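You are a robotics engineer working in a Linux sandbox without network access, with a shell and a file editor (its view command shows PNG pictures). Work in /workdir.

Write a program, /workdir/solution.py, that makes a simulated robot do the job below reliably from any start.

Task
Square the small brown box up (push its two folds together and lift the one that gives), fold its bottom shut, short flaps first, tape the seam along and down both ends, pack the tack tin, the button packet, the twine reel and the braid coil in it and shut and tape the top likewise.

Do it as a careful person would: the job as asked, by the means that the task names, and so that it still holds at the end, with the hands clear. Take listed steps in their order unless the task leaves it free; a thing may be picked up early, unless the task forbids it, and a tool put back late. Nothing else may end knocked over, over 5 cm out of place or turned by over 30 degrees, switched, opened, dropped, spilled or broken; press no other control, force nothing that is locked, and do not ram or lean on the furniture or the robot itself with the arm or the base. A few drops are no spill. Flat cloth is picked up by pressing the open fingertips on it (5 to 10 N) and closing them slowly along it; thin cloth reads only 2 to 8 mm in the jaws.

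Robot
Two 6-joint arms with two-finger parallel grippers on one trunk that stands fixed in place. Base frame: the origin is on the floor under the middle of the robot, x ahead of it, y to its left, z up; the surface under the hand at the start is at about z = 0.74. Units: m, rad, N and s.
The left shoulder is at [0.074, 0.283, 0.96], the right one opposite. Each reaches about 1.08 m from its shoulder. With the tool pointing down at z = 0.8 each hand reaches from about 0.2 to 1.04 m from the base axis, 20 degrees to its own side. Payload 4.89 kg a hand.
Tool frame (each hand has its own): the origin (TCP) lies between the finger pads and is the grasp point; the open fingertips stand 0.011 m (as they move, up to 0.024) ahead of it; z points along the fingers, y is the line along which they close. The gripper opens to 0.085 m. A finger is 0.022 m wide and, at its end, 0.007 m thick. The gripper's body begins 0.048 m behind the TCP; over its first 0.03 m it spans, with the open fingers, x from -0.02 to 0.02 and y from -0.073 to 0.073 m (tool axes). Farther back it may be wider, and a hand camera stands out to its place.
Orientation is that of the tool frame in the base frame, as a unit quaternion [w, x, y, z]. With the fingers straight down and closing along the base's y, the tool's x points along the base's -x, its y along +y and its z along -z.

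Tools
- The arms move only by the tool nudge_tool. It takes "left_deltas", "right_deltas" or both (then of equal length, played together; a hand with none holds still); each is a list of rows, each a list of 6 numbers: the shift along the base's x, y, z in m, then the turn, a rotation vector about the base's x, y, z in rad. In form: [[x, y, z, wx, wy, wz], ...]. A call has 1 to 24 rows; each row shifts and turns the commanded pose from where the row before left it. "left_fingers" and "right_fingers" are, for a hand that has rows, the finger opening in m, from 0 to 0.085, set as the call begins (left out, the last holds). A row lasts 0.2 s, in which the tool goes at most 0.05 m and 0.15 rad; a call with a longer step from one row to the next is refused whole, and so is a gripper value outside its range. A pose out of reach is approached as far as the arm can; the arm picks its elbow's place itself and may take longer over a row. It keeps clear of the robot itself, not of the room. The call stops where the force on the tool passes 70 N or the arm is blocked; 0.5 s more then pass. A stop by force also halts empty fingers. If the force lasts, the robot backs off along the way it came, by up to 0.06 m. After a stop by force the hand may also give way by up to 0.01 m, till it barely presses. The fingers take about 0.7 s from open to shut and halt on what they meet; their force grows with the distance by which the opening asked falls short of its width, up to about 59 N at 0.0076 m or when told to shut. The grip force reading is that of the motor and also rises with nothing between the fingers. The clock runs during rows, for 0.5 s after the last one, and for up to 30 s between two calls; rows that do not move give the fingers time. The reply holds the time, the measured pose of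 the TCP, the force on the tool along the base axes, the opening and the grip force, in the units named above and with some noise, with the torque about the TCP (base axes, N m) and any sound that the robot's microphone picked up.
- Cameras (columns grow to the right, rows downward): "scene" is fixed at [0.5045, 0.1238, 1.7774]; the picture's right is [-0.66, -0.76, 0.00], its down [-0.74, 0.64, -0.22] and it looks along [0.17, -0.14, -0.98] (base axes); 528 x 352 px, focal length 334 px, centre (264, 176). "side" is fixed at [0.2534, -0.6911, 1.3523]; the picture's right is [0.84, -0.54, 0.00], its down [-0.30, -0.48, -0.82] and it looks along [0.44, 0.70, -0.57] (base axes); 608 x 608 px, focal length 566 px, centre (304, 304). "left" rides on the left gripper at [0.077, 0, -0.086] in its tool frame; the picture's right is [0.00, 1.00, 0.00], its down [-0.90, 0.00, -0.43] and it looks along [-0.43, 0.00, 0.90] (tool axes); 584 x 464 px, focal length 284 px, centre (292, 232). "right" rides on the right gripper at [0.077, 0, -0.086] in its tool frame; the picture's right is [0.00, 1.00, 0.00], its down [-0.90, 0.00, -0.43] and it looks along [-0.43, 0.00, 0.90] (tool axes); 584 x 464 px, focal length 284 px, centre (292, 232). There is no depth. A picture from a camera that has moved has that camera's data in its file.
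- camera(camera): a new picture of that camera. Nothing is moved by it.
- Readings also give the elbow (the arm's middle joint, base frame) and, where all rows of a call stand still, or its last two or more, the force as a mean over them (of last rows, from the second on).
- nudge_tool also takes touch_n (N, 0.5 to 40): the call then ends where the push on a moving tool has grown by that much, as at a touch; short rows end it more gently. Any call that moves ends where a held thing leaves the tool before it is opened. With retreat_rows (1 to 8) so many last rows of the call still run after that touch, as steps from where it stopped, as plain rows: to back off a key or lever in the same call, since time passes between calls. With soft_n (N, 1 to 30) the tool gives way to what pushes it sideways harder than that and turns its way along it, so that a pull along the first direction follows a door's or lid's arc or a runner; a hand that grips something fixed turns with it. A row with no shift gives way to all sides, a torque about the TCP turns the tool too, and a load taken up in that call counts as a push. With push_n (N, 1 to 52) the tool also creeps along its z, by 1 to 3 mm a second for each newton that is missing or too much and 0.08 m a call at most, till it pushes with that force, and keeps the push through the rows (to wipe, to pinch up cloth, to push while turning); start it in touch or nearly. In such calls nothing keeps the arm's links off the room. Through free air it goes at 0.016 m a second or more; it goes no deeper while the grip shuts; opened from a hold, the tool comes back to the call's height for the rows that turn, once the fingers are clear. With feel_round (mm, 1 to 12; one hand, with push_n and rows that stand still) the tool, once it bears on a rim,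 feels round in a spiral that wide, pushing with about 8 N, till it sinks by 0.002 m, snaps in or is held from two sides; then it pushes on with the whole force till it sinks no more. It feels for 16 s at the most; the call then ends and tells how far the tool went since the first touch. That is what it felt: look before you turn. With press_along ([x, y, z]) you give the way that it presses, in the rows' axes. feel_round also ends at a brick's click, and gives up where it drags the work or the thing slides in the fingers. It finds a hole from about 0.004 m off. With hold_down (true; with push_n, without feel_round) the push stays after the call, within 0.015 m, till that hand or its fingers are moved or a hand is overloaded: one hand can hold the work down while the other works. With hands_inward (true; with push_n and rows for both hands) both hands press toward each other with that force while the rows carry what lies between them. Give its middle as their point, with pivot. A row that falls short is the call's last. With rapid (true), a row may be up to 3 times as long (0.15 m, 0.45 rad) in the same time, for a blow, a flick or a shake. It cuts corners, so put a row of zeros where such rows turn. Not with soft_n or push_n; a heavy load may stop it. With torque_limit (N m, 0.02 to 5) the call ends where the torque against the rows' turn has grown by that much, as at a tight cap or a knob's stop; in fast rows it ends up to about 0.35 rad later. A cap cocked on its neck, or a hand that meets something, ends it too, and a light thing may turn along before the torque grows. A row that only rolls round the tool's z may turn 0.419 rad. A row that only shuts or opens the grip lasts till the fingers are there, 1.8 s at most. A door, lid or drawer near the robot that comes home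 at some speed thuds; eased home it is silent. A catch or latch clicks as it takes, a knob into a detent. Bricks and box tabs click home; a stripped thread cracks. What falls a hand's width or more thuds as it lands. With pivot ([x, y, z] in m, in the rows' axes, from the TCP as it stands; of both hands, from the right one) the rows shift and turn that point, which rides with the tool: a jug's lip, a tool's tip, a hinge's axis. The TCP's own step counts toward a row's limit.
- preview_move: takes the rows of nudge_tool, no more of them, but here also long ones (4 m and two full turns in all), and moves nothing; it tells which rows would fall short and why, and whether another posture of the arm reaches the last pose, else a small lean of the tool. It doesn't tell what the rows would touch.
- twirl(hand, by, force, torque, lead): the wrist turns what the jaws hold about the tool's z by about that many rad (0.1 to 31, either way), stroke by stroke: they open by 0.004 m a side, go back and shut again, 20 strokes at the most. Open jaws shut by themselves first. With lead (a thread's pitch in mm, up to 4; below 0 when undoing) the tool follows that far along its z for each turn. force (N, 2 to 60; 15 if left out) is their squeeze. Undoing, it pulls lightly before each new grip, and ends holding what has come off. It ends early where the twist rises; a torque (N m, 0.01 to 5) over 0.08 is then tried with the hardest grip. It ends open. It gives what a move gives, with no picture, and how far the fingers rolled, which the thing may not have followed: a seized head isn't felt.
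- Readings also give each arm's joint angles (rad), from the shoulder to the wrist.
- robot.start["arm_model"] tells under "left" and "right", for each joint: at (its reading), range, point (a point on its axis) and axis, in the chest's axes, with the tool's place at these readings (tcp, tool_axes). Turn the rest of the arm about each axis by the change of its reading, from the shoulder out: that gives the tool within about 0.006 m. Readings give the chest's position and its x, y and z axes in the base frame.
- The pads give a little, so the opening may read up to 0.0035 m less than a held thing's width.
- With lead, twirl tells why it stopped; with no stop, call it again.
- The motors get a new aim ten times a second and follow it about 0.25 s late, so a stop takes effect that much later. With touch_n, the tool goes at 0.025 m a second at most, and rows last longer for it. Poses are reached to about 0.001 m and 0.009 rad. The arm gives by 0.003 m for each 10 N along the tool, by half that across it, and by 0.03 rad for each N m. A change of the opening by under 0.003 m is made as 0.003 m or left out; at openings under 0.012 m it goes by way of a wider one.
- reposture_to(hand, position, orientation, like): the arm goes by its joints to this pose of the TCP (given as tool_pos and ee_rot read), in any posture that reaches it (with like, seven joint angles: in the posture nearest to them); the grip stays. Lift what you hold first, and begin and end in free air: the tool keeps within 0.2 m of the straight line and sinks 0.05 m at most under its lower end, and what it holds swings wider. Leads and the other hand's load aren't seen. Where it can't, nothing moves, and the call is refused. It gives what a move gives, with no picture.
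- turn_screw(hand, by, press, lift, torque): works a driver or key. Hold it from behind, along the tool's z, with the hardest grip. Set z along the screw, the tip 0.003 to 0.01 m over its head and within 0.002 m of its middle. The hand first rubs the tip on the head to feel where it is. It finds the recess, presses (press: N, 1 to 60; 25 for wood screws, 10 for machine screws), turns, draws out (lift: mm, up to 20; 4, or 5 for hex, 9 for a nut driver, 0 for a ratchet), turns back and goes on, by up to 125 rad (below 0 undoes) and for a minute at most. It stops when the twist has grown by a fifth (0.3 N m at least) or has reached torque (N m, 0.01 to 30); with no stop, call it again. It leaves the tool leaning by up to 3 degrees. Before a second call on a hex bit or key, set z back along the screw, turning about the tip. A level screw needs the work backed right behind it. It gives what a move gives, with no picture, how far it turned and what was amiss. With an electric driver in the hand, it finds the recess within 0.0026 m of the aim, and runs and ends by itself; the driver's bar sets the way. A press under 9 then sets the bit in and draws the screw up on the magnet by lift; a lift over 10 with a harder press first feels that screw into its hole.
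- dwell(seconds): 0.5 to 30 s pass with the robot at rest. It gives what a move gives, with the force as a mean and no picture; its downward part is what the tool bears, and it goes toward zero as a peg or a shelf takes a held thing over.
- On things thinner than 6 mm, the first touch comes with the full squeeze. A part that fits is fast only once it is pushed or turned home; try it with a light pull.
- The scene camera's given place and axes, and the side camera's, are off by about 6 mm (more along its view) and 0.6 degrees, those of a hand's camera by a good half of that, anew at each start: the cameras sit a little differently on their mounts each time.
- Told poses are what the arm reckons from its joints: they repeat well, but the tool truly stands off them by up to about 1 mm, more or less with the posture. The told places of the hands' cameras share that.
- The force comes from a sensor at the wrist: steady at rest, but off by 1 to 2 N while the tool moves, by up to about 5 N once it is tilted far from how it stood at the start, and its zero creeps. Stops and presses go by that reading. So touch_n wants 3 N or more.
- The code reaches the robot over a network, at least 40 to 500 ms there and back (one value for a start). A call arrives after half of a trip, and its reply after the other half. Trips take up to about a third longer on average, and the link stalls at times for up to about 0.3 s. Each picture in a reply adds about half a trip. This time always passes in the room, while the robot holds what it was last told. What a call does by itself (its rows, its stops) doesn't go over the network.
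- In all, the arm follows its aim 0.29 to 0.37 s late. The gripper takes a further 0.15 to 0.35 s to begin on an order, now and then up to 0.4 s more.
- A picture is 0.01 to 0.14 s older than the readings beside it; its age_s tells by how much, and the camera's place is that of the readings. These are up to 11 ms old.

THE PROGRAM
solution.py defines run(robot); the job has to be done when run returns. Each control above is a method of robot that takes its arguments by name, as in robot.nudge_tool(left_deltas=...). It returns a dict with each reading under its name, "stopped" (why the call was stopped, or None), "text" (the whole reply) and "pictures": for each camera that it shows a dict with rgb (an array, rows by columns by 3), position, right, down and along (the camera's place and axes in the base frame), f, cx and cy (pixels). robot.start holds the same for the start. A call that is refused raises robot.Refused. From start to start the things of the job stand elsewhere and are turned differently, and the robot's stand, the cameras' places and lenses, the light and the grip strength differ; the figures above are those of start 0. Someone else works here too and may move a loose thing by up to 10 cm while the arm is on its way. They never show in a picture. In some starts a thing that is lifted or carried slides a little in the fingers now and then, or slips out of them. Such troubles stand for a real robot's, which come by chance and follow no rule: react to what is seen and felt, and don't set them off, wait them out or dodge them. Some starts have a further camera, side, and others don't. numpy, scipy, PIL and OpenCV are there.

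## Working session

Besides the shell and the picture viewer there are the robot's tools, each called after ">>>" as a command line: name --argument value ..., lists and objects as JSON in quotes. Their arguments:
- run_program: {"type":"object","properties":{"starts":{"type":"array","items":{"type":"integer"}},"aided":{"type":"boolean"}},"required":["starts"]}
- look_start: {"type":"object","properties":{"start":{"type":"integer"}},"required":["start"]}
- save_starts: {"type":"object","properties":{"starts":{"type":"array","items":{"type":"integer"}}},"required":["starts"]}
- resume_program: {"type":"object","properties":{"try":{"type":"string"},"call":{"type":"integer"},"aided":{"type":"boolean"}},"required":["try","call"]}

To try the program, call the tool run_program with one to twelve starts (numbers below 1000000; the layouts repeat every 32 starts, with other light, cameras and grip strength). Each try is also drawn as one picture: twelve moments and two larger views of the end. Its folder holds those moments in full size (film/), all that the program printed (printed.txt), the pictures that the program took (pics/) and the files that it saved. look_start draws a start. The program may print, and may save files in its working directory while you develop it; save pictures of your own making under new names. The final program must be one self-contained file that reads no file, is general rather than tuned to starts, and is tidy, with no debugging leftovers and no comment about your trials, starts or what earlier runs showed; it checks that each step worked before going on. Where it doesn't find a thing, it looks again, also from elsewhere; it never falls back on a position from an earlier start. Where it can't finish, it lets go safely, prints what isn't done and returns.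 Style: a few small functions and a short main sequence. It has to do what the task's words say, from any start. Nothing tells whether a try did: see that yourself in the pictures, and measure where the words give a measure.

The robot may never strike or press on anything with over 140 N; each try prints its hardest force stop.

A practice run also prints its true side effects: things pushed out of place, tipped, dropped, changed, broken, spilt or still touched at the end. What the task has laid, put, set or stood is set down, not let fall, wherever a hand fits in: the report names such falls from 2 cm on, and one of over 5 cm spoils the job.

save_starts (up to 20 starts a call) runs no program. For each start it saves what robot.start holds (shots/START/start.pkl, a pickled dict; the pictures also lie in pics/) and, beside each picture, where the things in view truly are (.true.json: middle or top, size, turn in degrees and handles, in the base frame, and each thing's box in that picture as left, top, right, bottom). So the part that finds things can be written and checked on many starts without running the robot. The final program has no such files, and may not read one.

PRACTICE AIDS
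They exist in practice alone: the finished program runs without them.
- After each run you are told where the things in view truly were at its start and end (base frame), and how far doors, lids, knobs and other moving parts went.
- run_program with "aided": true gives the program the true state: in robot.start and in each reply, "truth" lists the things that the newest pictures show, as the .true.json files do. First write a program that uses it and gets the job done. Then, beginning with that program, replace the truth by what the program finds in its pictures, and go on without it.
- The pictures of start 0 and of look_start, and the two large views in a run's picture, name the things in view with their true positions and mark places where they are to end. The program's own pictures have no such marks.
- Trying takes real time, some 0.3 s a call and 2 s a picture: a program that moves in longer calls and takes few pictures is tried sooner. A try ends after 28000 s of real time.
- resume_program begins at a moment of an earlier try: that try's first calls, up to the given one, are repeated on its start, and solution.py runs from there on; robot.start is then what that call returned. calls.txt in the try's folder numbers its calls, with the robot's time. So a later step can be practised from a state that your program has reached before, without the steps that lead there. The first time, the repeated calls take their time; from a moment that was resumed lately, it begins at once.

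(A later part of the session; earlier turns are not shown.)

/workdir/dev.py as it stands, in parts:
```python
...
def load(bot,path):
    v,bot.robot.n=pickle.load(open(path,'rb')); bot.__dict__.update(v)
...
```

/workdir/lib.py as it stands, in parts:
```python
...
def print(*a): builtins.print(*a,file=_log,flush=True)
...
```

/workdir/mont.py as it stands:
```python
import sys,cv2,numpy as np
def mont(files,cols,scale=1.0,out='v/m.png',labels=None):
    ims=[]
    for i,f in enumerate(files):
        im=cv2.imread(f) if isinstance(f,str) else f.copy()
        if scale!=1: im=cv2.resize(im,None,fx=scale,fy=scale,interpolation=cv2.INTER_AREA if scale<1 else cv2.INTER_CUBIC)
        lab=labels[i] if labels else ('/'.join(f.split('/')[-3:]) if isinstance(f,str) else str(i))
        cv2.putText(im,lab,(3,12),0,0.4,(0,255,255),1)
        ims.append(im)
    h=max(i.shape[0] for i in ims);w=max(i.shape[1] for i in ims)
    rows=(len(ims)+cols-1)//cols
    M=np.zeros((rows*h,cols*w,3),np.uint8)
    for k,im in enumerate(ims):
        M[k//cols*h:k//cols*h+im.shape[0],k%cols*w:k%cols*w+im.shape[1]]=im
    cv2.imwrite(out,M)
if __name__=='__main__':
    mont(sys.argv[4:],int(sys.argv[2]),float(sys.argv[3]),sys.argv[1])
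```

```bash
cd /workdir; cp solution.py good_060.py; cat > crop.py <<'E'
import sys,glob,json,cv2,numpy as np,re
from mont import mont
# last right-hand picture (after top taping), cropped round the middle
ims=[];labs=[]
for d in sorted(glob.glob('runs/%s_start*'%sys.argv[1])):
    f=sorted(glob.glob(d+'/pics/*_right.png'))[-1]
    im=cv2.imread(f)[40:280,140:440][::-1,::-1].copy(); im=np.clip(im*(120/im.mean()),0,255).astype(np.uint8)
    ims.append(im); labs.append(d[-3:])
mont(ims,5,1.05,'v/m.png',labs)
E
python3 crop.py 060
```

```text
(no output)
```

View /workdir/v/m.png

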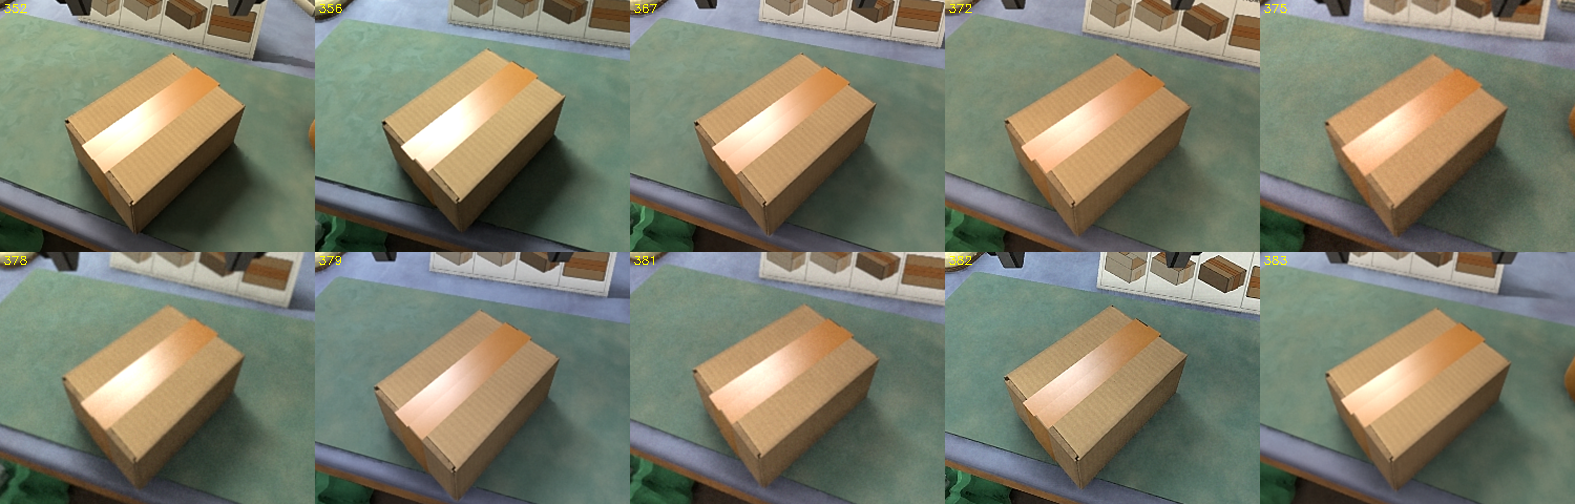

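```bash
cd /workdir && python3 - <<'E'
import glob,cv2,numpy as np
from mont import mont
ims=[];labs=[]
for d in ['060_start352','060_start356','060_start372','060_start382','060_start383','060_start375','055_start342','055_start344','050_start100','050_start105']:
    f=sorted(glob.glob('runs/'+d+'/pics/*_right.png'))[-1]
    im=cv2.imread(f)[40:280,140:440][::-1,::-1].copy(); im=np.clip(im*(120/im.mean()),0,255).astype(np.uint8)
    ims.append(im[40:110,160:240]); labs.append(d)
mont(ims,5,4,'v/m.png',labs)
E
```

```text
(no output)
```

View /workdir/v/m.png

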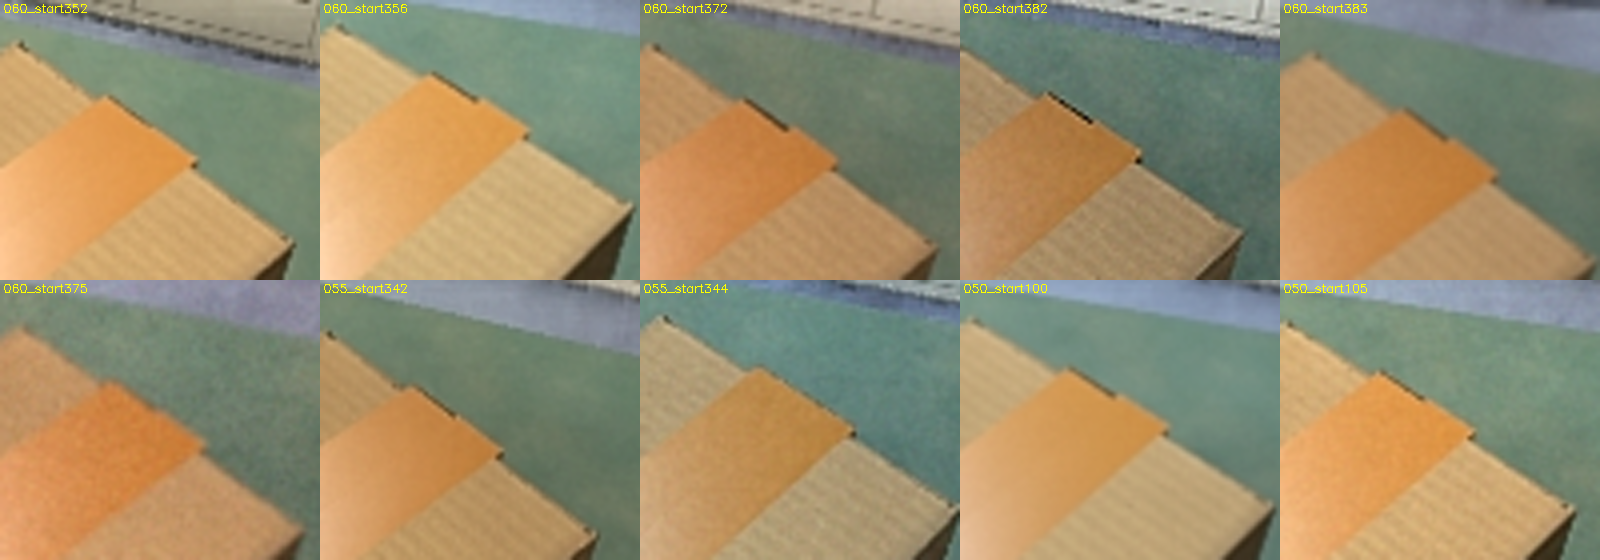

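```bash
cd /workdir && cat > crop2.py <<'E'
import sys,glob,json,cv2,numpy as np,re
from mont import mont
# the look at the box after the bottom was taped = first look after the last hub picture of the first taping
ims=[];labs=[]
for d in sorted(glob.glob('runs/%s_start*'%sys.argv[1])):
    fs=sorted(glob.glob(d+'/pics/*_right.png')); J=[json.load(open(f[:-3]+'json')) for f in fs]
    hub=[i for i,j in enumerate(J) if abs(j['along'][2])<0.15 and j['position'][2]>0.97]
    i=hub[-1]+1
    im=cv2.imread(fs[i])[30:290,140:440][::-1,::-1].copy(); im=np.clip(im*(120/im.mean()),0,255).astype(np.uint8)
    ims.append(im); labs.append(d[-3:])
mont(ims,5,1.05,'v/m.png',labs)
E
python3 crop2.py 060
```

```text
(no output)
```

View /workdir/v/m.png

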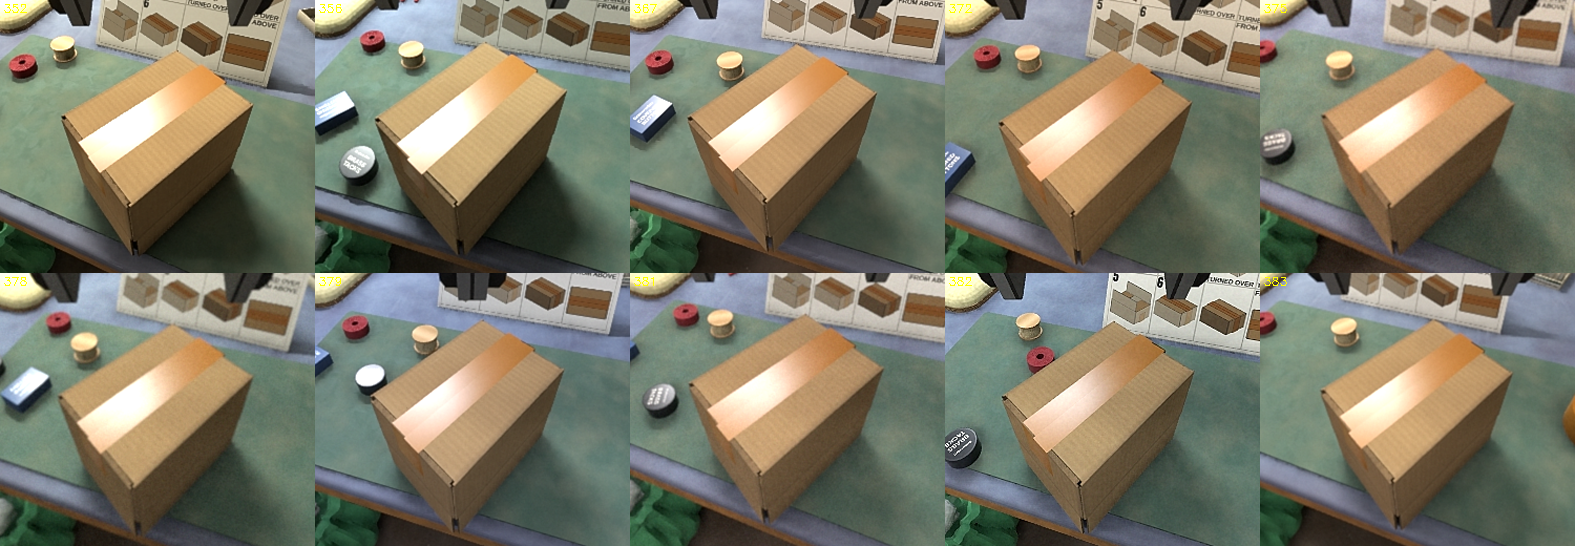

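```bash
cd /workdir && sed -e 's/i=hub\[-1\]+1/i=hub[-1]+2/' -e 's#v/m.png#v/m2.png#' -e 's/\[30:290,140:440\]/[20:260,140:440]/' crop2.py > crop3.py && python3 crop3.py 060 && python3 - <<'E'
import glob,json,cv2,numpy as np
from mont import mont
ims=[];labs=[]
for d in ('060_start379','060_start381'):
    fs=sorted(glob.glob('runs/'+d+'/pics/*t.png'))
    fs=[f for f in fs if int(f.split('/')[-1][:3])>270]
    J=[json.load(open(f[:-3]+'json')) for f in fs]
    print(d,[(f.split('/')[-1][:5],np.round(j['position'],2).tolist()) for f,j in zip(fs,J) if j['position'][2]<1.02])
E
```

```text
060_start379 [('282_r', [0.88, -0.02, 0.98]), ('303_l', [0.93, -0.06, 0.99]), ('318_r', [0.63, 0.03, 0.98]), ('337_l', [0.88, 0.15, 0.96]), ('352_r', [0.63, 0.02, 0.96]), ('414_r', [0.69, -0.64, 0.99]), ('418_r', [0.75, -0.64, 0.89]), ('424_r', [0.81, -0.46, 0.93])]
060_start381 [('283_l', [0.92, 0.06, 0.99]), ('298_r', [0.64, 0.1, 0.97]), ('318_r', [0.65, 0.15, 0.98]), ('337_l', [0.9, 0.21, 0.96]), ('352_r', [0.65, 0.1, 0.96]), ('414_r', [0.7, -0.57, 0.99]), ('418_r', [0.76, -0.57, 0.89]), ('424_r', [0.81, -0.4, 0.94])]
```

View /workdir/v/m2.png

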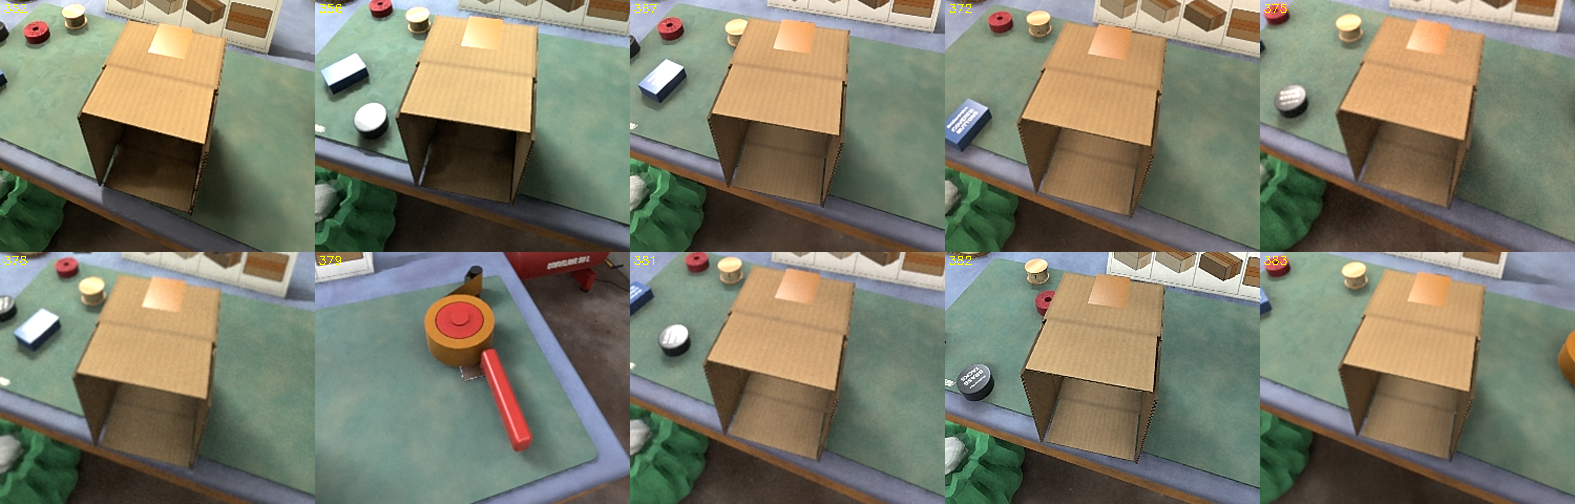

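```bash
cd /workdir && python3 - <<'E'
import glob,json,cv2,numpy as np
from mont import mont
a='runs/060_start379/pics/';b='runs/060_start381/pics/'
fs=[f for f in sorted(glob.glob(a+'*t.png')) if 275<=int(f.split('/')[-1][:3])<=303][-5:]+[f for f in sorted(glob.glob(b+'*t.png')) if 290<=int(f.split('/')[-1][:3])<=318][-5:]
mont([cv2.imread(f)[:400,70:510] for f in fs],5,0.7,'v/m.png',[f[14:17]+' '+f.split('/')[-1] for f in fs])
E
```

```text
(no output)
```

View /workdir/v/m.png

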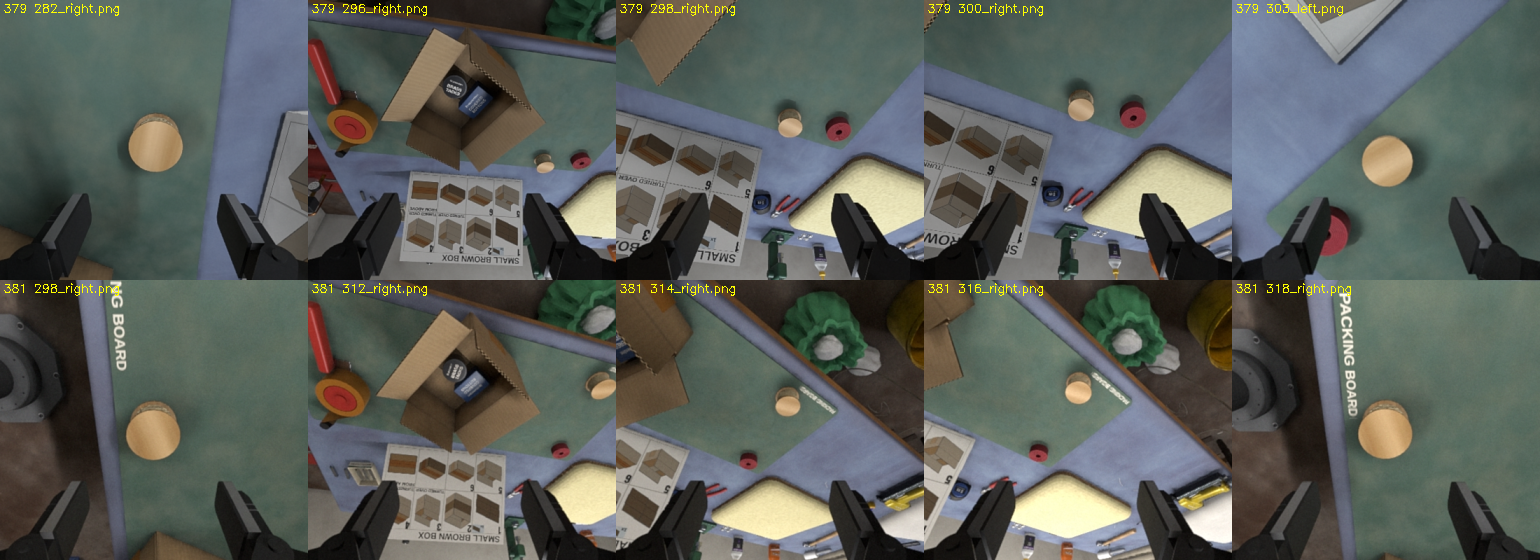

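>>> run_program --starts '[389,400,385,386,387,390,391,392,393,395,396,405]'

```text
start 389: the program ran to its end; ended at 995 s after 380 calls; force stops 0; side effects: none; picture: runs/061_start389/film.png
truly, at the start (base frame, m): small brown box middle [0.725, -0.21, 0.748], turned -90.0 degrees; tack tin middle [0.617, 0.068, 0.761], turned 115.0 degrees; small brown box inside top [0.683, -0.21, 0.819], turned -90.0 degrees; button packet middle [0.72, 0.11, 0.761], turned -90.0 degrees; twine reel middle [0.845, 0.021, 0.765], turned 82.0 degrees; braid coil middle [0.867, 0.107, 0.758], turned -62.0 degrees; small brown box back bottom flap middle [0.641, -0.35, 0.757], turned to 0.0 degrees (shut 90.0, open 0.0); small brown box front bottom flap middle [0.641, -0.21, 0.748], turned to 0.0 degrees (shut 90.0, open 0.0); small brown box left bottom flap middle [0.645, -0.18, 0.754], turned to 0.0 degrees (shut 90.0, open 0.0); small brown box right bottom flap middle [0.645, -0.38, 0.75], turned to -0.0 degrees (shut 90.0, open 0.0); small brown box back wall middle [0.725, -0.35, 0.757], turned to 178.0 degrees (shut 90.0, open 0.0); packing board middle [0.73, -0.28, 0.743], turned -90.0 degrees; small brown box left wall middle [0.725, -0.18, 0.754], turned to 2.0 degrees (shut 90.0, open 0.0); small brown box right wall middle [0.725, -0.38, 0.75], turned to 2.0 degrees (shut 90.0, open 0.0); small brown box back top flap middle [0.809, -0.35, 0.757], turned to 0.0 degrees (shut 90.0, open 0.0); small brown box left top flap middle [0.805, -0.18, 0.754], turned to 0.0 degrees (shut 90.0, open 0.0)
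truly, at the end (base frame, m): small brown box middle [0.643, -0.293, 0.796], turned 150.0 degrees; tack tin middle [0.659, -0.261, 0.764], turned 105.0 degrees; small brown box inside top [0.678, -0.23, 0.754], turned 150.0 degrees; button packet middle [0.694, -0.202, 0.768], turned 150.0 degrees; twine reel middle [0.66, -0.259, 0.798], turned 39.0 degrees; braid coil middle [0.694, -0.2, 0.796], turned 71.0 degrees; small brown box front top flap middle [0.66, -0.262, 0.844], turned to 90.3 degrees (shut 90.0, open 0.0); small brown box right top flap middle [0.621, -0.197, 0.84], turned to 90.0 degrees (shut 90.0, open 0.0); small brown box left top flap middle [0.736, -0.263, 0.84], turned to 90.0 degrees (shut 90.0, open 0.0); small brown box back top flap middle [0.696, -0.199, 0.844], turned to 90.3 degrees (shut 90.0, open 0.0); yellow air stapler magazine slide middle [0.615, 0.618, 0.762], slid to 0.0 (shut 0.0, open 0.11); small brown box right wall middle [0.59, -0.18, 0.796], turned to 89.8 degrees (shut 90.0, open 0.0); yellow air stapler hose coupler middle [0.506, 0.682, 0.762], turned -82.0 degrees; small brown box front bottom flap middle [0.66, -0.262, 0.748], turned to 90.0 degrees (shut 90.0, open 0.0); small brown box left wall middle [0.767, -0.281, 0.796], turned to 89.8 degrees (shut 90.0, open 0.0); red tape gun middle [0.735, -0.605, 0.775], turned -1.0 degrees
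truly, parts that move: small brown box back bottom flap turns from 90 (shut) to 0 (open) degrees: 0 at the start, -1.8 to 90.3 on the way, 90 at the end; small brown box front bottom flap turns from 90 (shut) to 0 (open) degrees: 0 at the start, 0 to 90.3 on the way, 90 at the end; small brown box left bottom flap turns from 90 (shut) to 0 (open) degrees: 0 at the start, 0 to 144.4 on the way, 89.7 at the end; small brown box right bottom flap turns from 90 (shut) to 0 (open) degrees: -0 at the start, -0 to 143 on the way, 89.7 at the end; small brown box back wall turns from 90 (shut) to 0 (open) degrees: 178 at the start, 45 to 178 on the way, 90.2 at the end; small brown box left wall turns from 90 (shut) to 0 (open) degrees: 2 at the start, 2 to 135 on the way, 89.8 at the end; small brown box right wall turns from 90 (shut) to 0 (open) degrees: 2 at the start, 2 to 135 on the way, 89.8 at the end; small brown box back top flap turns from 90 (shut) to 0 (open) degrees: 0 at the start, -89.4 to 90.3 on the way, 90.3 at the end

start 400: the program ran to its end; ended at 1047 s after 380 calls; force stops 0; side effects: none; picture: runs/061_start400/film.png
truly, at the start (base frame, m): tack tin middle [0.81, 0.057, 0.761], turned -91.0 degrees; small brown box inside top [0.833, -0.26, 0.819], turned -90.0 degrees; button packet middle [0.727, -0.019, 0.761], turned -176.0 degrees; twine reel middle [1.017, -0.029, 0.765], turned 107.0 degrees; braid coil middle [0.942, 0.116, 0.758], turned 122.0 degrees; small brown box front bottom flap middle [0.791, -0.26, 0.748], turned to 0.0 degrees (shut 90.0, open 0.0); small brown box left bottom flap middle [0.795, -0.23, 0.754], turned to 0.0 degrees (shut 90.0, open 0.0); small brown box back bottom flap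 middle [0.791, -0.4, 0.757], turned to 0.0 degrees (shut 90.0, open 0.0); small brown box right bottom flap middle [0.795, -0.43, 0.75], turned to -0.0 degrees (shut 90.0, open 0.0); small brown box left wall middle [0.875, -0.23, 0.754], turned to 2.0 degrees (shut 90.0, open 0.0); small brown box back wall middle [0.875, -0.4, 0.757], turned to 178.0 degrees (shut 90.0, open 0.0); packing board middle [0.88, -0.33, 0.743], turned -90.0 degrees; small brown box right wall middle [0.875, -0.43, 0.75], turned to 2.0 degrees (shut 90.0, open 0.0)
truly, at the end (base frame, m): small brown box middle [0.765, -0.341, 0.796], turned 149.0 degrees; tack tin middle [0.783, -0.305, 0.764], turned -122.0 degrees; small brown box inside top [0.802, -0.279, 0.754], turned 149.0 degrees; button packet middle [0.818, -0.25, 0.768], turned -31.0 degrees; twine reel middle [0.786, -0.305, 0.798], turned 64.0 degrees; braid coil middle [0.817, -0.252, 0.796], turned -108.0 degrees; small brown box front top flap middle [0.783, -0.31, 0.844], turned to 90.3 degrees (shut 90.0, open 0.0); small brown box right top flap middle [0.745, -0.244, 0.84], turned to 90.0 degrees (shut 90.0, open 0.0); yellow air stapler hose coupler middle [0.656, 0.632, 0.762], turned -82.0 degrees; small brown box right wall middle [0.714, -0.225, 0.796], turned to 88.7 degrees (shut 90.0, open 0.0); small brown box back top flap middle [0.818, -0.247, 0.844], turned to 90.3 degrees (shut 90.0, open 0.0); yellow air stapler magazine slide middle [0.764, 0.568, 0.762], slid to 0.0 (shut 0.0, open 0.11); small brown box left top flap middle [0.857, -0.314, 0.84], turned to 90.0 degrees (shut 90.0, open 0.0)
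truly, parts that move: small brown box front bottom flap turns from 90 (shut) to 0 (open) degrees: 0 at the start, 0 to 90.3 on the way, 90 at the end; small brown box left bottom flap turns from 90 (shut) to 0 (open) degrees: 0 at the start, 0 to 147.5 on the way, 89.7 at the end; small brown box back bottom flap turns from 90 (shut) to 0 (open) degrees: 0 at the start, -2.1 to 90.3 on the way, 90 at the end; small brown box right bottom flap turns from 90 (shut) to 0 (open) degrees: -0 at the start, -0 to 144.6 on the way, 89.7 at the end; small brown box left wall turns from 90 (shut) to 0 (open) degrees: 2 at the start, 2 to 134.9 on the way, 88.7 at the end; small brown box back wall turns from 90 (shut) to 0 (open) degrees: 178 at the start, 45.1 to 178 on the way, 91.3 at the end; small brown box right wall turns from 90 (shut) to 0 (open) degrees: 2 at the start, 2 to 134.9 on the way, 88.7 at the end; yellow air stapler magazine slide slides from 0 (shut) to 110 (open) mm: 0 at the start, 0 to 0 on the way, 0 at the end

start 385: the program ran to its end; ended at 1033 s after 380 calls; force stops 0; side effects: none; picture: runs/061_start385/film.png
truly, at the start (base frame, m): small brown box middle [0.775, -0.26, 0.748], turned -90.0 degrees; tack tin middle [0.82, -0.011, 0.761], turned -68.0 degrees; small brown box inside top [0.733, -0.26, 0.819], turned -90.0 degrees; button packet middle [0.668, 0.096, 0.761], turned -112.0 degrees; twine reel middle [0.921, -0.053, 0.765], turned 26.0 degrees; braid coil middle [0.844, 0.125, 0.756], turned -147.0 degrees; small brown box back bottom flap middle [0.691, -0.4, 0.757], turned to 0.0 degrees (shut 90.0, open 0.0); small brown box back wall middle [0.775, -0.4, 0.757], turned to 178.0 degrees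 (shut 90.0, open 0.0); small brown box right bottom flap middle [0.695, -0.43, 0.75], turned to -0.0 degrees (shut 90.0, open 0.0); packing board middle [0.78, -0.33, 0.743], turned -90.0 degrees; small brown box right wall middle [0.775, -0.43, 0.75], turned to 2.0 degrees (shut 90.0, open 0.0); small brown box front bottom flap middle [0.691, -0.26, 0.748], turned to 0.0 degrees (shut 90.0, open 0.0); small brown box left bottom flap middle [0.695, -0.23, 0.754], turned to 0.0 degrees (shut 90.0, open 0.0); small brown box left wall middle [0.775, -0.23, 0.754], turned to 2.0 degrees (shut 90.0, open 0.0); small brown box back top flap middle [0.859, -0.4, 0.757], turned to 0.0 degrees (shut 90.0, open 0.0); small brown box right top flap middle [0.855, -0.43, 0.75], turned to -0.0 degrees (shut 90.0, open 0.0)
truly, at the end (base frame, m): small brown box middle [0.666, -0.342, 0.796], turned 148.0 degrees; tack tin middle [0.685, -0.31, 0.764], turned -130.0 degrees; small brown box inside top [0.704, -0.281, 0.754], turned 148.0 degrees; button packet middle [0.723, -0.251, 0.768], turned -33.0 degrees; twine reel middle [0.686, -0.311, 0.798], turned -17.0 degrees; braid coil middle [0.72, -0.253, 0.796], turned -18.0 degrees; small brown box front top flap middle [0.685, -0.312, 0.844], turned to 90.3 degrees (shut 90.0, open 0.0); small brown box right top flap middle [0.647, -0.245, 0.84], turned to 90.0 degrees (shut 90.0, open 0.0); small brown box left top flap middle [0.759, -0.316, 0.84], turned to 90.0 degrees (shut 90.0, open 0.0); small brown box back top flap middle [0.721, -0.249, 0.844], turned to 90.3 degrees (shut 90.0, open 0.0); small brown box right wall middle [0.616, -0.227, 0.796], turned to 88.8 degrees (shut 90.0, open 0.0); yellow air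 stapler magazine slide middle [0.665, 0.568, 0.762], slid to 0.0 (shut 0.0, open 0.11); yellow air stapler hose coupler middle [0.556, 0.632, 0.762], turned -82.0 degrees; small brown box front bottom flap middle [0.685, -0.312, 0.748], turned to 90.0 degrees (shut 90.0, open 0.0); small brown box left wall middle [0.789, -0.334, 0.796], turned to 88.8 degrees (shut 90.0, open 0.0); small brown box right bottom flap middle [0.647, -0.245, 0.751], turned to 89.7 degrees (shut 90.0, open 0.0)
truly, parts that move: small brown box back bottom flap turns from 90 (shut) to 0 (open) degrees: 0 at the start, -1.9 to 90.3 on the way, 90 at the end; small brown box back wall turns from 90 (shut) to 0 (open) degrees: 178 at the start, 45 to 178 on the way, 91.2 at the end; small brown box right bottom flap turns from 90 (shut) to 0 (open) degrees: -0 at the start, -0 to 143.5 on the way, 89.7 at the end; small brown box right wall turns from 90 (shut) to 0 (open) degrees: 2 at the start, 2 to 135 on the way, 88.8 at the end; small brown box front bottom flap turns from 90 (shut) to 0 (open) degrees: 0 at the start, 0 to 90.3 on the way, 90 at the end; small brown box left bottom flap turns from 90 (shut) to 0 (open) degrees: 0 at the start, 0 to 146.3 on the way, 89.7 at the end; small brown box left wall turns from 90 (shut) to 0 (open) degrees: 2 at the start, 2 to 135 on the way, 88.8 at the end; small brown box back top flap turns from 90 (shut) to 0 (open) degrees: 0 at the start, -89.5 to 90.3 on the way, 90.3 at the end

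start 386: the program ran to its end; ended at 1042 s after 403 calls; force stops 0; side effects: none; picture: runs/061_start386/film.png
truly, at the start (base frame, m): small brown box middle [0.775, -0.16, 0.748], turned -90.0 degrees; tack tin middle [0.792, -0.002, 0.761], turned -32.0 degrees; small brown box inside top [0.733, -0.16, 0.819], turned -90.0 degrees; button packet middle [0.738, 0.109, 0.761], turned -95.0 degrees; twine reel middle [0.908, -0.011, 0.765], turned 175.0 degrees; braid coil middle [0.923, 0.127, 0.758], turned 75.0 degrees; small brown box right bottom flap middle [0.695, -0.33, 0.75], turned to -0.0 degrees (shut 90.0, open 0.0); small brown box back bottom flap middle [0.691, -0.3, 0.757], turned to 0.0 degrees (shut 90.0, open 0.0); small brown box right wall middle [0.775, -0.33, 0.75], turned to 2.0 degrees (shut 90.0, open 0.0); small brown box back wall middle [0.775, -0.3, 0.757], turned to 178.0 degrees (shut 90.0, open 0.0); small brown box front bottom flap middle [0.691, -0.16, 0.748], turned to 0.0 degrees (shut 90.0, open 0.0); packing board middle [0.78, -0.23, 0.743], turned -90.0 degrees; red tape gun middle [0.778, -0.555, 0.775], turned 0.0 degrees; small brown box right top flap middle [0.855, -0.33, 0.75], turned to -0.0 degrees (shut 90.0, open 0.0); small brown box left bottom flap middle [0.695, -0.13, 0.754], turned to 0.0 degrees (shut 90.0, open 0.0); small brown box back top flap middle [0.859, -0.3, 0.757], turned to 0.0 degrees (shut 90.0, open 0.0)
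truly, at the end (base frame, m): small brown box middle [0.668, -0.263, 0.796], turned 148.0 degrees; tack tin middle [0.693, -0.22, 0.764], turned -92.0 degrees; small brown box inside top [0.706, -0.202, 0.754], turned 148.0 degrees; button packet middle [0.725, -0.174, 0.768], turned -32.0 degrees; twine reel middle [0.693, -0.224, 0.798], turned 134.0 degrees; braid coil middle [0.723, -0.172, 0.796], turned -155.0 degrees; small brown box front top flap middle [0.687, -0.232, 0.844], turned to 90.3 degrees (shut 90.0, open 0.0); small brown box right top flap middle [0.649, -0.165, 0.84], turned to 90.0 degrees (shut 90.0, open 0.0); small brown box left top flap middle [0.761, -0.236, 0.84], turned to 90.0 degrees (shut 90.0, open 0.0); small brown box back top flap middle [0.723, -0.169, 0.844], turned to 90.3 degrees (shut 90.0, open 0.0); yellow air stapler magazine slide middle [0.664, 0.668, 0.762], slid to 0.0 (shut 0.0, open 0.11); small brown box right wall middle [0.618, -0.147, 0.796], turned to 88.8 degrees (shut 90.0, open 0.0); small brown box front bottom flap middle [0.687, -0.232, 0.748], turned to 90.0 degrees (shut 90.0, open 0.0)
truly, parts that move: small brown box right bottom flap turns from 90 (shut) to 0 (open) degrees: -0 at the start, -0 to 145.5 on the way, 89.7 at the end; small brown box back bottom flap turns from 90 (shut) to 0 (open) degrees: 0 at the start, -1.9 to 90.3 on the way, 90 at the end; small brown box right wall turns from 90 (shut) to 0 (open) degrees: 2 at the start, 2 to 135 on the way, 88.8 at the end; small brown box back wall turns from 90 (shut) to 0 (open) degrees: 178 at the start, 45 to 178 on the way, 91.2 at the end; small brown box front bottom flap turns from 90 (shut) to 0 (open) degrees: 0 at the start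, 0 to 90.3 on the way, 90 at the end; small brown box right top flap turns from 90 (shut) to 0 (open) degrees: -0 at the start, -0 to 145.6 on the way, 90 at the end; small brown box left bottom flap turns from 90 (shut) to 0 (open) degrees: 0 at the start, 0 to 145.9 on the way, 89.7 at the end; small brown box back top flap turns from 90 (shut) to 0 (open) degrees: 0 at the start, -90.9 to 90.3 on the way, 90.3 at the end
Trouble: it slipped out of the fingers

start 387: the program ran to its end; ended at 1303 s after 497 calls; force stops 0; side effects: none; picture: runs/061_start387/film.png
truly, at the start (base frame, m): small brown box middle [0.875, -0.26, 0.748], turned -90.0 degrees; tack tin middle [0.844, 0.062, 0.761], turned 31.0 degrees; small brown box inside top [0.833, -0.26, 0.819], turned -90.0 degrees; button packet middle [0.718, 0.062, 0.761], turned 167.0 degrees; twine reel middle [1.024, -0.058, 0.765], turned 132.0 degrees; braid coil middle [0.997, 0.044, 0.758], turned -53.0 degrees; small brown box back bottom flap middle [0.791, -0.4, 0.757], turned to 0.0 degrees (shut 90.0, open 0.0); small brown box right bottom flap middle [0.795, -0.43, 0.75], turned to -0.0 degrees (shut 90.0, open 0.0); small brown box front bottom flap middle [0.791, -0.26, 0.748], turned to 0.0 degrees (shut 90.0, open 0.0)
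truly, at the end (base frame, m): small brown box middle [0.764, -0.337, 0.796], turned 149.0 degrees; tack tin middle [0.784, -0.302, 0.764], turned -8.0 degrees; small brown box inside top [0.801, -0.276, 0.754], turned 149.0 degrees; button packet middle [0.819, -0.247, 0.768], turned -31.0 degrees; twine reel middle [0.784, -0.302, 0.798], turned 89.0 degrees; braid coil middle [0.819, -0.249, 0.796], turned 81.0 degrees; small brown box front top flap middle [0.783, -0.307, 0.844], turned to 90.3 degrees (shut 90.0, open 0.0); small brown box right top flap middle [0.744, -0.241, 0.84], turned to 90.0 degrees (shut 90.0, open 0.0); small brown box right wall middle [0.713, -0.223, 0.796], turned to 88.9 degrees (shut 90.0, open 0.0); yellow air stapler magazine slide middle [0.764, 0.568, 0.762], slid to 0.0 (shut 0.0, open 0.11); small brown box back top flap middle [0.818, -0.244, 0.844], turned to 90.3 degrees (shut 90.0, open 0.0)
truly, parts that move: small brown box back bottom flap turns from 90 (shut) to 0 (open) degrees: 0 at the start, -2.1 to 90.3 on the way, 90 at the end; small brown box right bottom flap turns from 90 (shut) to 0 (open) degrees: -0 at the start, -0 to 147.1 on the way, 89.7 at the end; small brown box front bottom flap turns from 90 (shut) to 0 (open) degrees: 0 at the start, 0 to 90.3 on the way, 90 at the end; yellow air stapler magazine slide slides from 0 (shut) to 110 (open) mm: 0 at the start, 0 to 0 on the way, 0 at the end; small brown box back wall turns from 90 (shut) to 0 (open) degrees: 178 at the start, 45 to 178 on the way, 91.1 at the end; small brown box left bottom flap turns from 90 (shut) to 0 (open) degrees: 0 at the start, 0 to 147.2 on the way, 89.7 at the end; small brown box left wall turns from 90 (shut) to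 0 (open) degrees: 2 at the start, 2 to 135 on the way, 88.9 at the end; small brown box back top flap turns from 90 (shut) to 0 (open) degrees: 0 at the start, -90.6 to 90.3 on the way, 90.3 at the end
Trouble: the tack tin is not in the fingers
Trouble: the tape gun has slid in the fingers
Trouble: the tape gun has slid in the fingers
Trouble: it slipped out of the fingers

start 390: the program ran to its end; ended at 1036 s after 396 calls; force stops 0; side effects: none; picture: runs/061_start390/film.png
truly, at the start (base frame, m): small brown box middle [0.826, -0.249, 0.748], turned -106.0 degrees; tack tin middle [0.803, -0.042, 0.761], turned 58.0 degrees; small brown box inside top [0.786, -0.238, 0.819], turned -106.0 degrees; button packet middle [0.831, 0.07, 0.761], turned -111.0 degrees; twine reel middle [0.957, -0.071, 0.765], turned 126.0 degrees; braid coil middle [0.965, 0.094, 0.758], turned -18.0 degrees; small brown box back bottom flap middle [0.706, -0.36, 0.757], turned to 0.0 degrees (shut 90.0, open 0.0); small brown box right bottom flap middle [0.701, -0.39, 0.75], turned to -0.0 degrees (shut 90.0, open 0.0); small brown box front bottom flap middle [0.746, -0.226, 0.748], turned to 0.0 degrees (shut 90.0, open 0.0); small brown box left bottom flap middle [0.758, -0.198, 0.754], turned to 0.0 degrees (shut 90.0, open 0.0); small brown box back wall middle [0.787, -0.384, 0.757], turned to 178.0 degrees (shut 90.0, open 0.0); small brown box right wall middle [0.778, -0.413, 0.75], turned to 2.0 degrees (shut 90.0, open 0.0); packing board middle [0.833, -0.281, 0.743], turned -90.0 degrees; small brown box left wall middle [0.835, -0.221, 0.754], turned to 2.0 degrees (shut 90.0, open 0.0)
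truly, at the end (base frame, m): small brown box middle [0.718, -0.293, 0.796], turned 149.0 degrees; tack tin middle [0.738, -0.26, 0.764], turned 27.0 degrees; small brown box inside top [0.756, -0.232, 0.754], turned 149.0 degrees; button packet middle [0.774, -0.2, 0.768], turned -32.0 degrees; twine reel middle [0.738, -0.26, 0.798], turned 88.0 degrees; braid coil middle [0.775, -0.196, 0.796], turned 115.0 degrees; small brown box front top flap middle [0.737, -0.263, 0.844], turned to 90.3 degrees (shut 90.0, open 0.0); small brown box right top flap middle [0.698, -0.196, 0.84], turned to 90.0 degrees (shut 90.0, open 0.0); small brown box left top flap middle [0.811, -0.266, 0.84], turned to 90.0 degrees (shut 90.0, open 0.0); yellow air stapler hose coupler middle [0.606, 0.682, 0.762], turned -82.0 degrees; small brown box right wall middle [0.667, -0.178, 0.796], turned to 88.6 degrees (shut 90.0, open 0.0); yellow air stapler magazine slide middle [0.714, 0.618, 0.762], slid to 0.0 (shut 0.0, open 0.11); small brown box back top flap middle [0.772, -0.199, 0.844], turned to 90.3 degrees (shut 90.0, open 0.0)
truly, parts that move: small brown box back bottom flap turns from 90 (shut) to 0 (open) degrees: 0 at the start, -1.9 to 90.3 on the way, 90 at the end; small brown box right bottom flap turns from 90 (shut) to 0 (open) degrees: -0 at the start, -0 to 146.1 on the way, 89.7 at the end; small brown box front bottom flap turns from 90 (shut) to 0 (open) degrees: 0 at the start, 0 to 90.3 on the way, 90 at the end; small brown box left bottom flap turns from 90 (shut) to 0 (open) degrees: 0 at the start, 0 to 145 on the way, 89.7 at the end; small brown box back wall turns from 90 (shut) to 0 (open) degrees: 178 at the start, 45 to 178 on the way, 91.4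 at the end; small brown box right wall turns from 90 (shut) to 0 (open) degrees: 2 at the start, 2 to 135 on the way, 88.6 at the end; small brown box left wall turns from 90 (shut) to 0 (open) degrees: 2 at the start, 2 to 135 on the way, 88.6 at the end; yellow air stapler magazine slide slides from 0 (shut) to 110 (open) mm: 0 at the start, 0 to 0 on the way, 0 at the end

start 391: the program ran to its end; ended at 1152 s after 430 calls; force stops 0; side effects: none; picture: runs/061_start391/film.png
truly, at the start (base frame, m): small brown box middle [0.875, -0.16, 0.748], turned -90.0 degrees; tack tin middle [0.759, 0.015, 0.761], turned 4.0 degrees; small brown box inside top [0.833, -0.16, 0.819], turned -90.0 degrees; button packet middle [0.774, 0.158, 0.761], turned -127.0 degrees; twine reel middle [1.032, 0.103, 0.765], turned -42.0 degrees; braid coil middle [0.954, 0.219, 0.757], turned 102.0 degrees; small brown box back bottom flap middle [0.791, -0.3, 0.757], turned to 0.0 degrees (shut 90.0, open 0.0); small brown box right bottom flap middle [0.795, -0.33, 0.75], turned to -0.0 degrees (shut 90.0, open 0.0); small brown box left bottom flap middle [0.795, -0.13, 0.754], turned to 0.0 degrees (shut 90.0, open 0.0)
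truly, at the end (base frame, m): small brown box middle [0.764, -0.264, 0.796], turned 150.0 degrees; tack tin middle [0.795, -0.218, 0.764], turned -25.0 degrees; small brown box inside top [0.8, -0.201, 0.754], turned 150.0 degrees; button packet middle [0.819, -0.17, 0.768], turned -30.0 degrees; twine reel middle [0.787, -0.225, 0.798], turned -81.0 degrees; braid coil middle [0.814, -0.173, 0.796], turned -126.0 degrees; small brown box front top flap middle [0.782, -0.233, 0.844], turned to 90.3 degrees (shut 90.0, open 0.0); small brown box right top flap middle [0.742, -0.167, 0.84], turned to 90.0 degrees (shut 90.0, open 0.0)
truly, parts that move: small brown box back bottom flap turns from 90 (shut) to 0 (open) degrees: 0 at the start, -2.1 to 90.3 on the way, 90 at the end; small brown box right bottom flap turns from 90 (shut) to 0 (open) degrees: -0 at the start, -0 to 147.1 on the way, 89.7 at the end; small brown box left bottom flap turns from 90 (shut) to 0 (open) degrees: 0 at the start, 0 to 144.5 on the way, 89.7 at the end; small brown box front bottom flap turns from 90 (shut) to 0 (open) degrees: 0 at the start, 0 to 90.3 on the way, 90 at the end; small brown box back wall turns from 90 (shut) to 0 (open) degrees: 178 at the start, 45 to 178 on the way, 90.9 at the end; small brown box left wall turns from 90 (shut) to 0 (open) degrees: 2 at the start, 2 to 135 on the way, 89.1 at the end; small brown box back top flap turns from 90 (shut) to 0 (open) degrees: 0 at the start, -88.1 to 90.3 on the way, 90.3 at the end; small brown box front top flap turns from 90 (shut) to 0 (open) degrees: 0 at the start, -91.1 to 90.3 on the way, 90.3 at the end
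Trouble: the tape gun has slid in the fingers

start 392: the program ran to its end; ended at 1183 s after 444 calls; force stops 0; side effects: none; picture: runs/061_start392/film.png
truly, at the start (base frame, m): small brown box middle [0.775, -0.21, 0.748], turned -90.0 degrees; tack tin middle [0.614, 0.051, 0.761], turned 121.0 degrees; small brown box inside top [0.733, -0.21, 0.819], turned -90.0 degrees; button packet middle [0.752, 0.176, 0.759], turned -169.0 degrees; twine reel middle [0.918, 0.019, 0.765], turned -82.0 degrees; braid coil middle [0.848, 0.101, 0.758], turned 42.0 degrees; small brown box front bottom flap middle [0.691, -0.21, 0.748], turned to 0.0 degrees (shut 90.0, open 0.0); small brown box left bottom flap middle [0.695, -0.18, 0.754], turned to 0.0 degrees (shut 90.0, open 0.0); small brown box back bottom flap middle [0.691, -0.35, 0.757], turned to 0.0 degrees (shut 90.0, open 0.0); small brown box right bottom flap middle [0.695, -0.38, 0.75], turned to -0.0 degrees (shut 90.0, open 0.0); small brown box left wall middle [0.775, -0.18, 0.754], turned to 2.0 degrees (shut 90.0, open 0.0); packing board middle [0.78, -0.28, 0.743], turned -90.0 degrees; small brown box back wall middle [0.775, -0.35, 0.757], turned to 178.0 degrees (shut 90.0, open 0.0); small brown box right wall middle [0.775, -0.38, 0.75], turned to 2.0 degrees (shut 90.0, open 0.0); small brown box left top flap middle [0.855, -0.18, 0.754], turned to 0.0 degrees (shut 90.0, open 0.0); small brown box front top flap middle [0.859, -0.21, 0.748], turned to 0.0 degrees (shut 90.0, open 0.0)
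truly, at the end (base frame, m): small brown box middle [0.668, -0.292, 0.796], turned 149.0 degrees; tack tin middle [0.689, -0.256, 0.764], turned 90.0 degrees; small brown box inside top [0.705, -0.231, 0.754], turned 149.0 degrees; button packet middle [0.721, -0.2, 0.768], turned -32.0 degrees; twine reel middle [0.687, -0.257, 0.798], turned -113.0 degrees; braid coil middle [0.723, -0.199, 0.796], turned 160.0 degrees; small brown box front top flap middle [0.686, -0.262, 0.844], turned to 90.3 degrees (shut 90.0, open 0.0); small brown box right top flap middle [0.647, -0.195, 0.84], turned to 90.0 degrees (shut 90.0, open 0.0); small brown box left top flap middle [0.759, -0.265, 0.84], turned to 90.0 degrees (shut 90.0, open 0.0); small brown box back top flap middle [0.72, -0.198, 0.844], turned to 90.3 degrees (shut 90.0, open 0.0); yellow air stapler magazine slide middle [0.665, 0.618, 0.762], slid to 0.0 (shut 0.0, open 0.11); small brown box right wall middle [0.616, -0.177, 0.796], turned to 88.3 degrees (shut 90.0, open 0.0); small brown box front bottom flap middle [0.686, -0.262, 0.748], turned to 90.0 degrees (shut 90.0, open 0.0); small brown box left wall middle [0.79, -0.283, 0.796], turned to 88.3 degrees (shut 90.0, open 0.0)
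truly, parts that move: small brown box front bottom flap turns from 90 (shut) to 0 (open) degrees: 0 at the start, 0 to 90.3 on the way, 90 at the end; small brown box left bottom flap turns from 90 (shut) to 0 (open) degrees: 0 at the start, 0 to 147.1 on the way, 89.7 at the end; small brown box back bottom flap turns from 90 (shut) to 0 (open) degrees: 0 at the start, -1.9 to 90.3 on the way, 90 at the end; small brown box right bottom flap turns from 90 (shut) to 0 (open) degrees: -0 at the start, -0 to 145 on the way, 89.7 at the end; small brown box left wall turns from 90 (shut) to 0 (open) degrees: 2 at the start, 2 to 135 on the way, 88.3 at the end; small brown box back wall turns from 90 (shut) to 0 (open) degrees: 178 at the start, 45 to 178 on the way, 91.7 at the end; small brown box right wall turns from 90 (shut) to 0 (open) degrees: 2 at the start, 2 to 135 on the way, 88.3 at the end; small brown box left top flap turns from 90 (shut) to 0 (open) degrees: 0 at the start, -4.7 to 143 on the way, 90 at the end
Trouble: the tape gun has slid in the fingers
Trouble: the twine reel is not in the fingers
Trouble: it slipped out of the fingers

start 393: the program ran to its end; ended at 1237 s after 401 calls; force stops 0; side effects: none; picture: runs/061_start393/film.png
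truly, at the start (base frame, m): small brown box middle [0.872, -0.232, 0.748], turned -89.0 degrees; tack tin middle [0.834, -0.044, 0.761], turned -169.0 degrees; small brown box inside top [0.83, -0.233, 0.819], turned -89.0 degrees; button packet middle [0.745, 0.077, 0.761], turned -139.0 degrees; twine reel middle [0.952, -0.021, 0.765], turned 7.0 degrees; braid coil middle [0.975, 0.119, 0.758], turned 53.0 degrees; small brown box back bottom flap middle [0.791, -0.373, 0.757], turned to 0.0 degrees (shut 90.0, open 0.0); small brown box front bottom flap middle [0.788, -0.233, 0.748], turned to 0.0 degrees (shut 90.0, open 0.0); small brown box left bottom flap middle [0.792, -0.203, 0.754], turned to 0.0 degrees (shut 90.0, open 0.0); small brown box back wall middle [0.875, -0.372, 0.757], turned to 178.0 degrees (shut 90.0, open 0.0)
truly, at the end (base frame, m): small brown box middle [0.765, -0.313, 0.796], turned 149.0 degrees; tack tin middle [0.79, -0.276, 0.764], turned -170.0 degrees; small brown box inside top [0.802, -0.252, 0.754], turned 149.0 degrees; button packet middle [0.816, -0.225, 0.768], turned -31.0 degrees; twine reel middle [0.787, -0.276, 0.798], turned -37.0 degrees; braid coil middle [0.817, -0.224, 0.796], turned -172.0 degrees; small brown box front top flap middle [0.783, -0.283, 0.844], turned to 90.3 degrees (shut 90.0, open 0.0); small brown box right top flap middle [0.744, -0.217, 0.84], turned to 90.0 degrees (shut 90.0, open 0.0); small brown box right wall middle [0.713, -0.199, 0.796], turned to 89.0 degrees (shut 90.0, open 0.0); yellow air stapler hose coupler middle [0.656, 0.682, 0.762], turned -82.0 degrees
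truly, parts that move: small brown box back bottom flap turns from 90 (shut) to 0 (open) degrees: 0 at the start, -2 to 90.3 on the way, 90 at the end; small brown box front bottom flap turns from 90 (shut) to 0 (open) degrees: 0 at the start, 0 to 90.3 on the way, 90 at the end; small brown box left bottom flap turns from 90 (shut) to 0 (open) degrees: 0 at the start, 0 to 144.7 on the way, 89.7 at the end; small brown box back wall turns from 90 (shut) to 0 (open) degrees: 178 at the start, 45 to 178 on the way, 91 at the end; small brown box left wall turns from 90 (shut) to 0 (open) degrees: 2 at the start, 2 to 135 on the way, 89 at the end; small brown box back top flap turns from 90 (shut) to 0 (open) degrees: 0 at the start, -88.3 to 90.3 on the way, 90.3 at the end; small brown box front top flap turns from 90 (shut) to 0 (open) degrees: 0 at the start, -92.9 to 90.3 on the way, 90.3 at the end; small brown box left top flap turns from 90 (shut) to 0 (open) degrees: 0 at the start, -4.4 to 142.5 on the way, 90 at the end
Trouble: the braid coil is not in the fingers

start 395: the program ran to its end; ended at 1094 s after 408 calls; force stops 0; side effects: none; picture: runs/061_start395/film.png
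truly, at the start (base frame, m): small brown box middle [0.775, -0.06, 0.748], turned -90.0 degrees; tack tin middle [0.635, 0.104, 0.761], turned 77.0 degrees; small brown box inside top [0.733, -0.06, 0.819], turned -90.0 degrees; button packet middle [0.681, 0.287, 0.761], turned 115.0 degrees; twine reel middle [0.864, 0.162, 0.765], turned -176.0 degrees; braid coil middle [0.899, 0.249, 0.758], turned 22.0 degrees; small brown box back bottom flap middle [0.691, -0.2, 0.757], turned to 0.0 degrees (shut 90.0, open 0.0); small brown box right bottom flap middle [0.695, -0.23, 0.75], turned to -0.0 degrees (shut 90.0, open 0.0); small brown box back wall middle [0.775, -0.2, 0.757], turned to 178.0 degrees (shut 90.0, open 0.0); small brown box right wall middle [0.775, -0.23, 0.75], turned to 2.0 degrees (shut 90.0, open 0.0); small brown box front bottom flap middle [0.691, -0.06, 0.748], turned to 0.0 degrees (shut 90.0, open 0.0); packing board middle [0.78, -0.13, 0.743], turned -90.0 degrees; small brown box left bottom flap middle [0.695, -0.03, 0.754], turned to 0.0 degrees (shut 90.0, open 0.0); small brown box back top flap middle [0.859, -0.2, 0.757], turned to 0.0 degrees (shut 90.0, open 0.0); small brown box right top flap middle [0.855, -0.23, 0.75], turned to -0.0 degrees (shut 90.0, open 0.0); small brown box left wall middle [0.775, -0.03, 0.754], turned to 2.0 degrees (shut 90.0, open 0.0)
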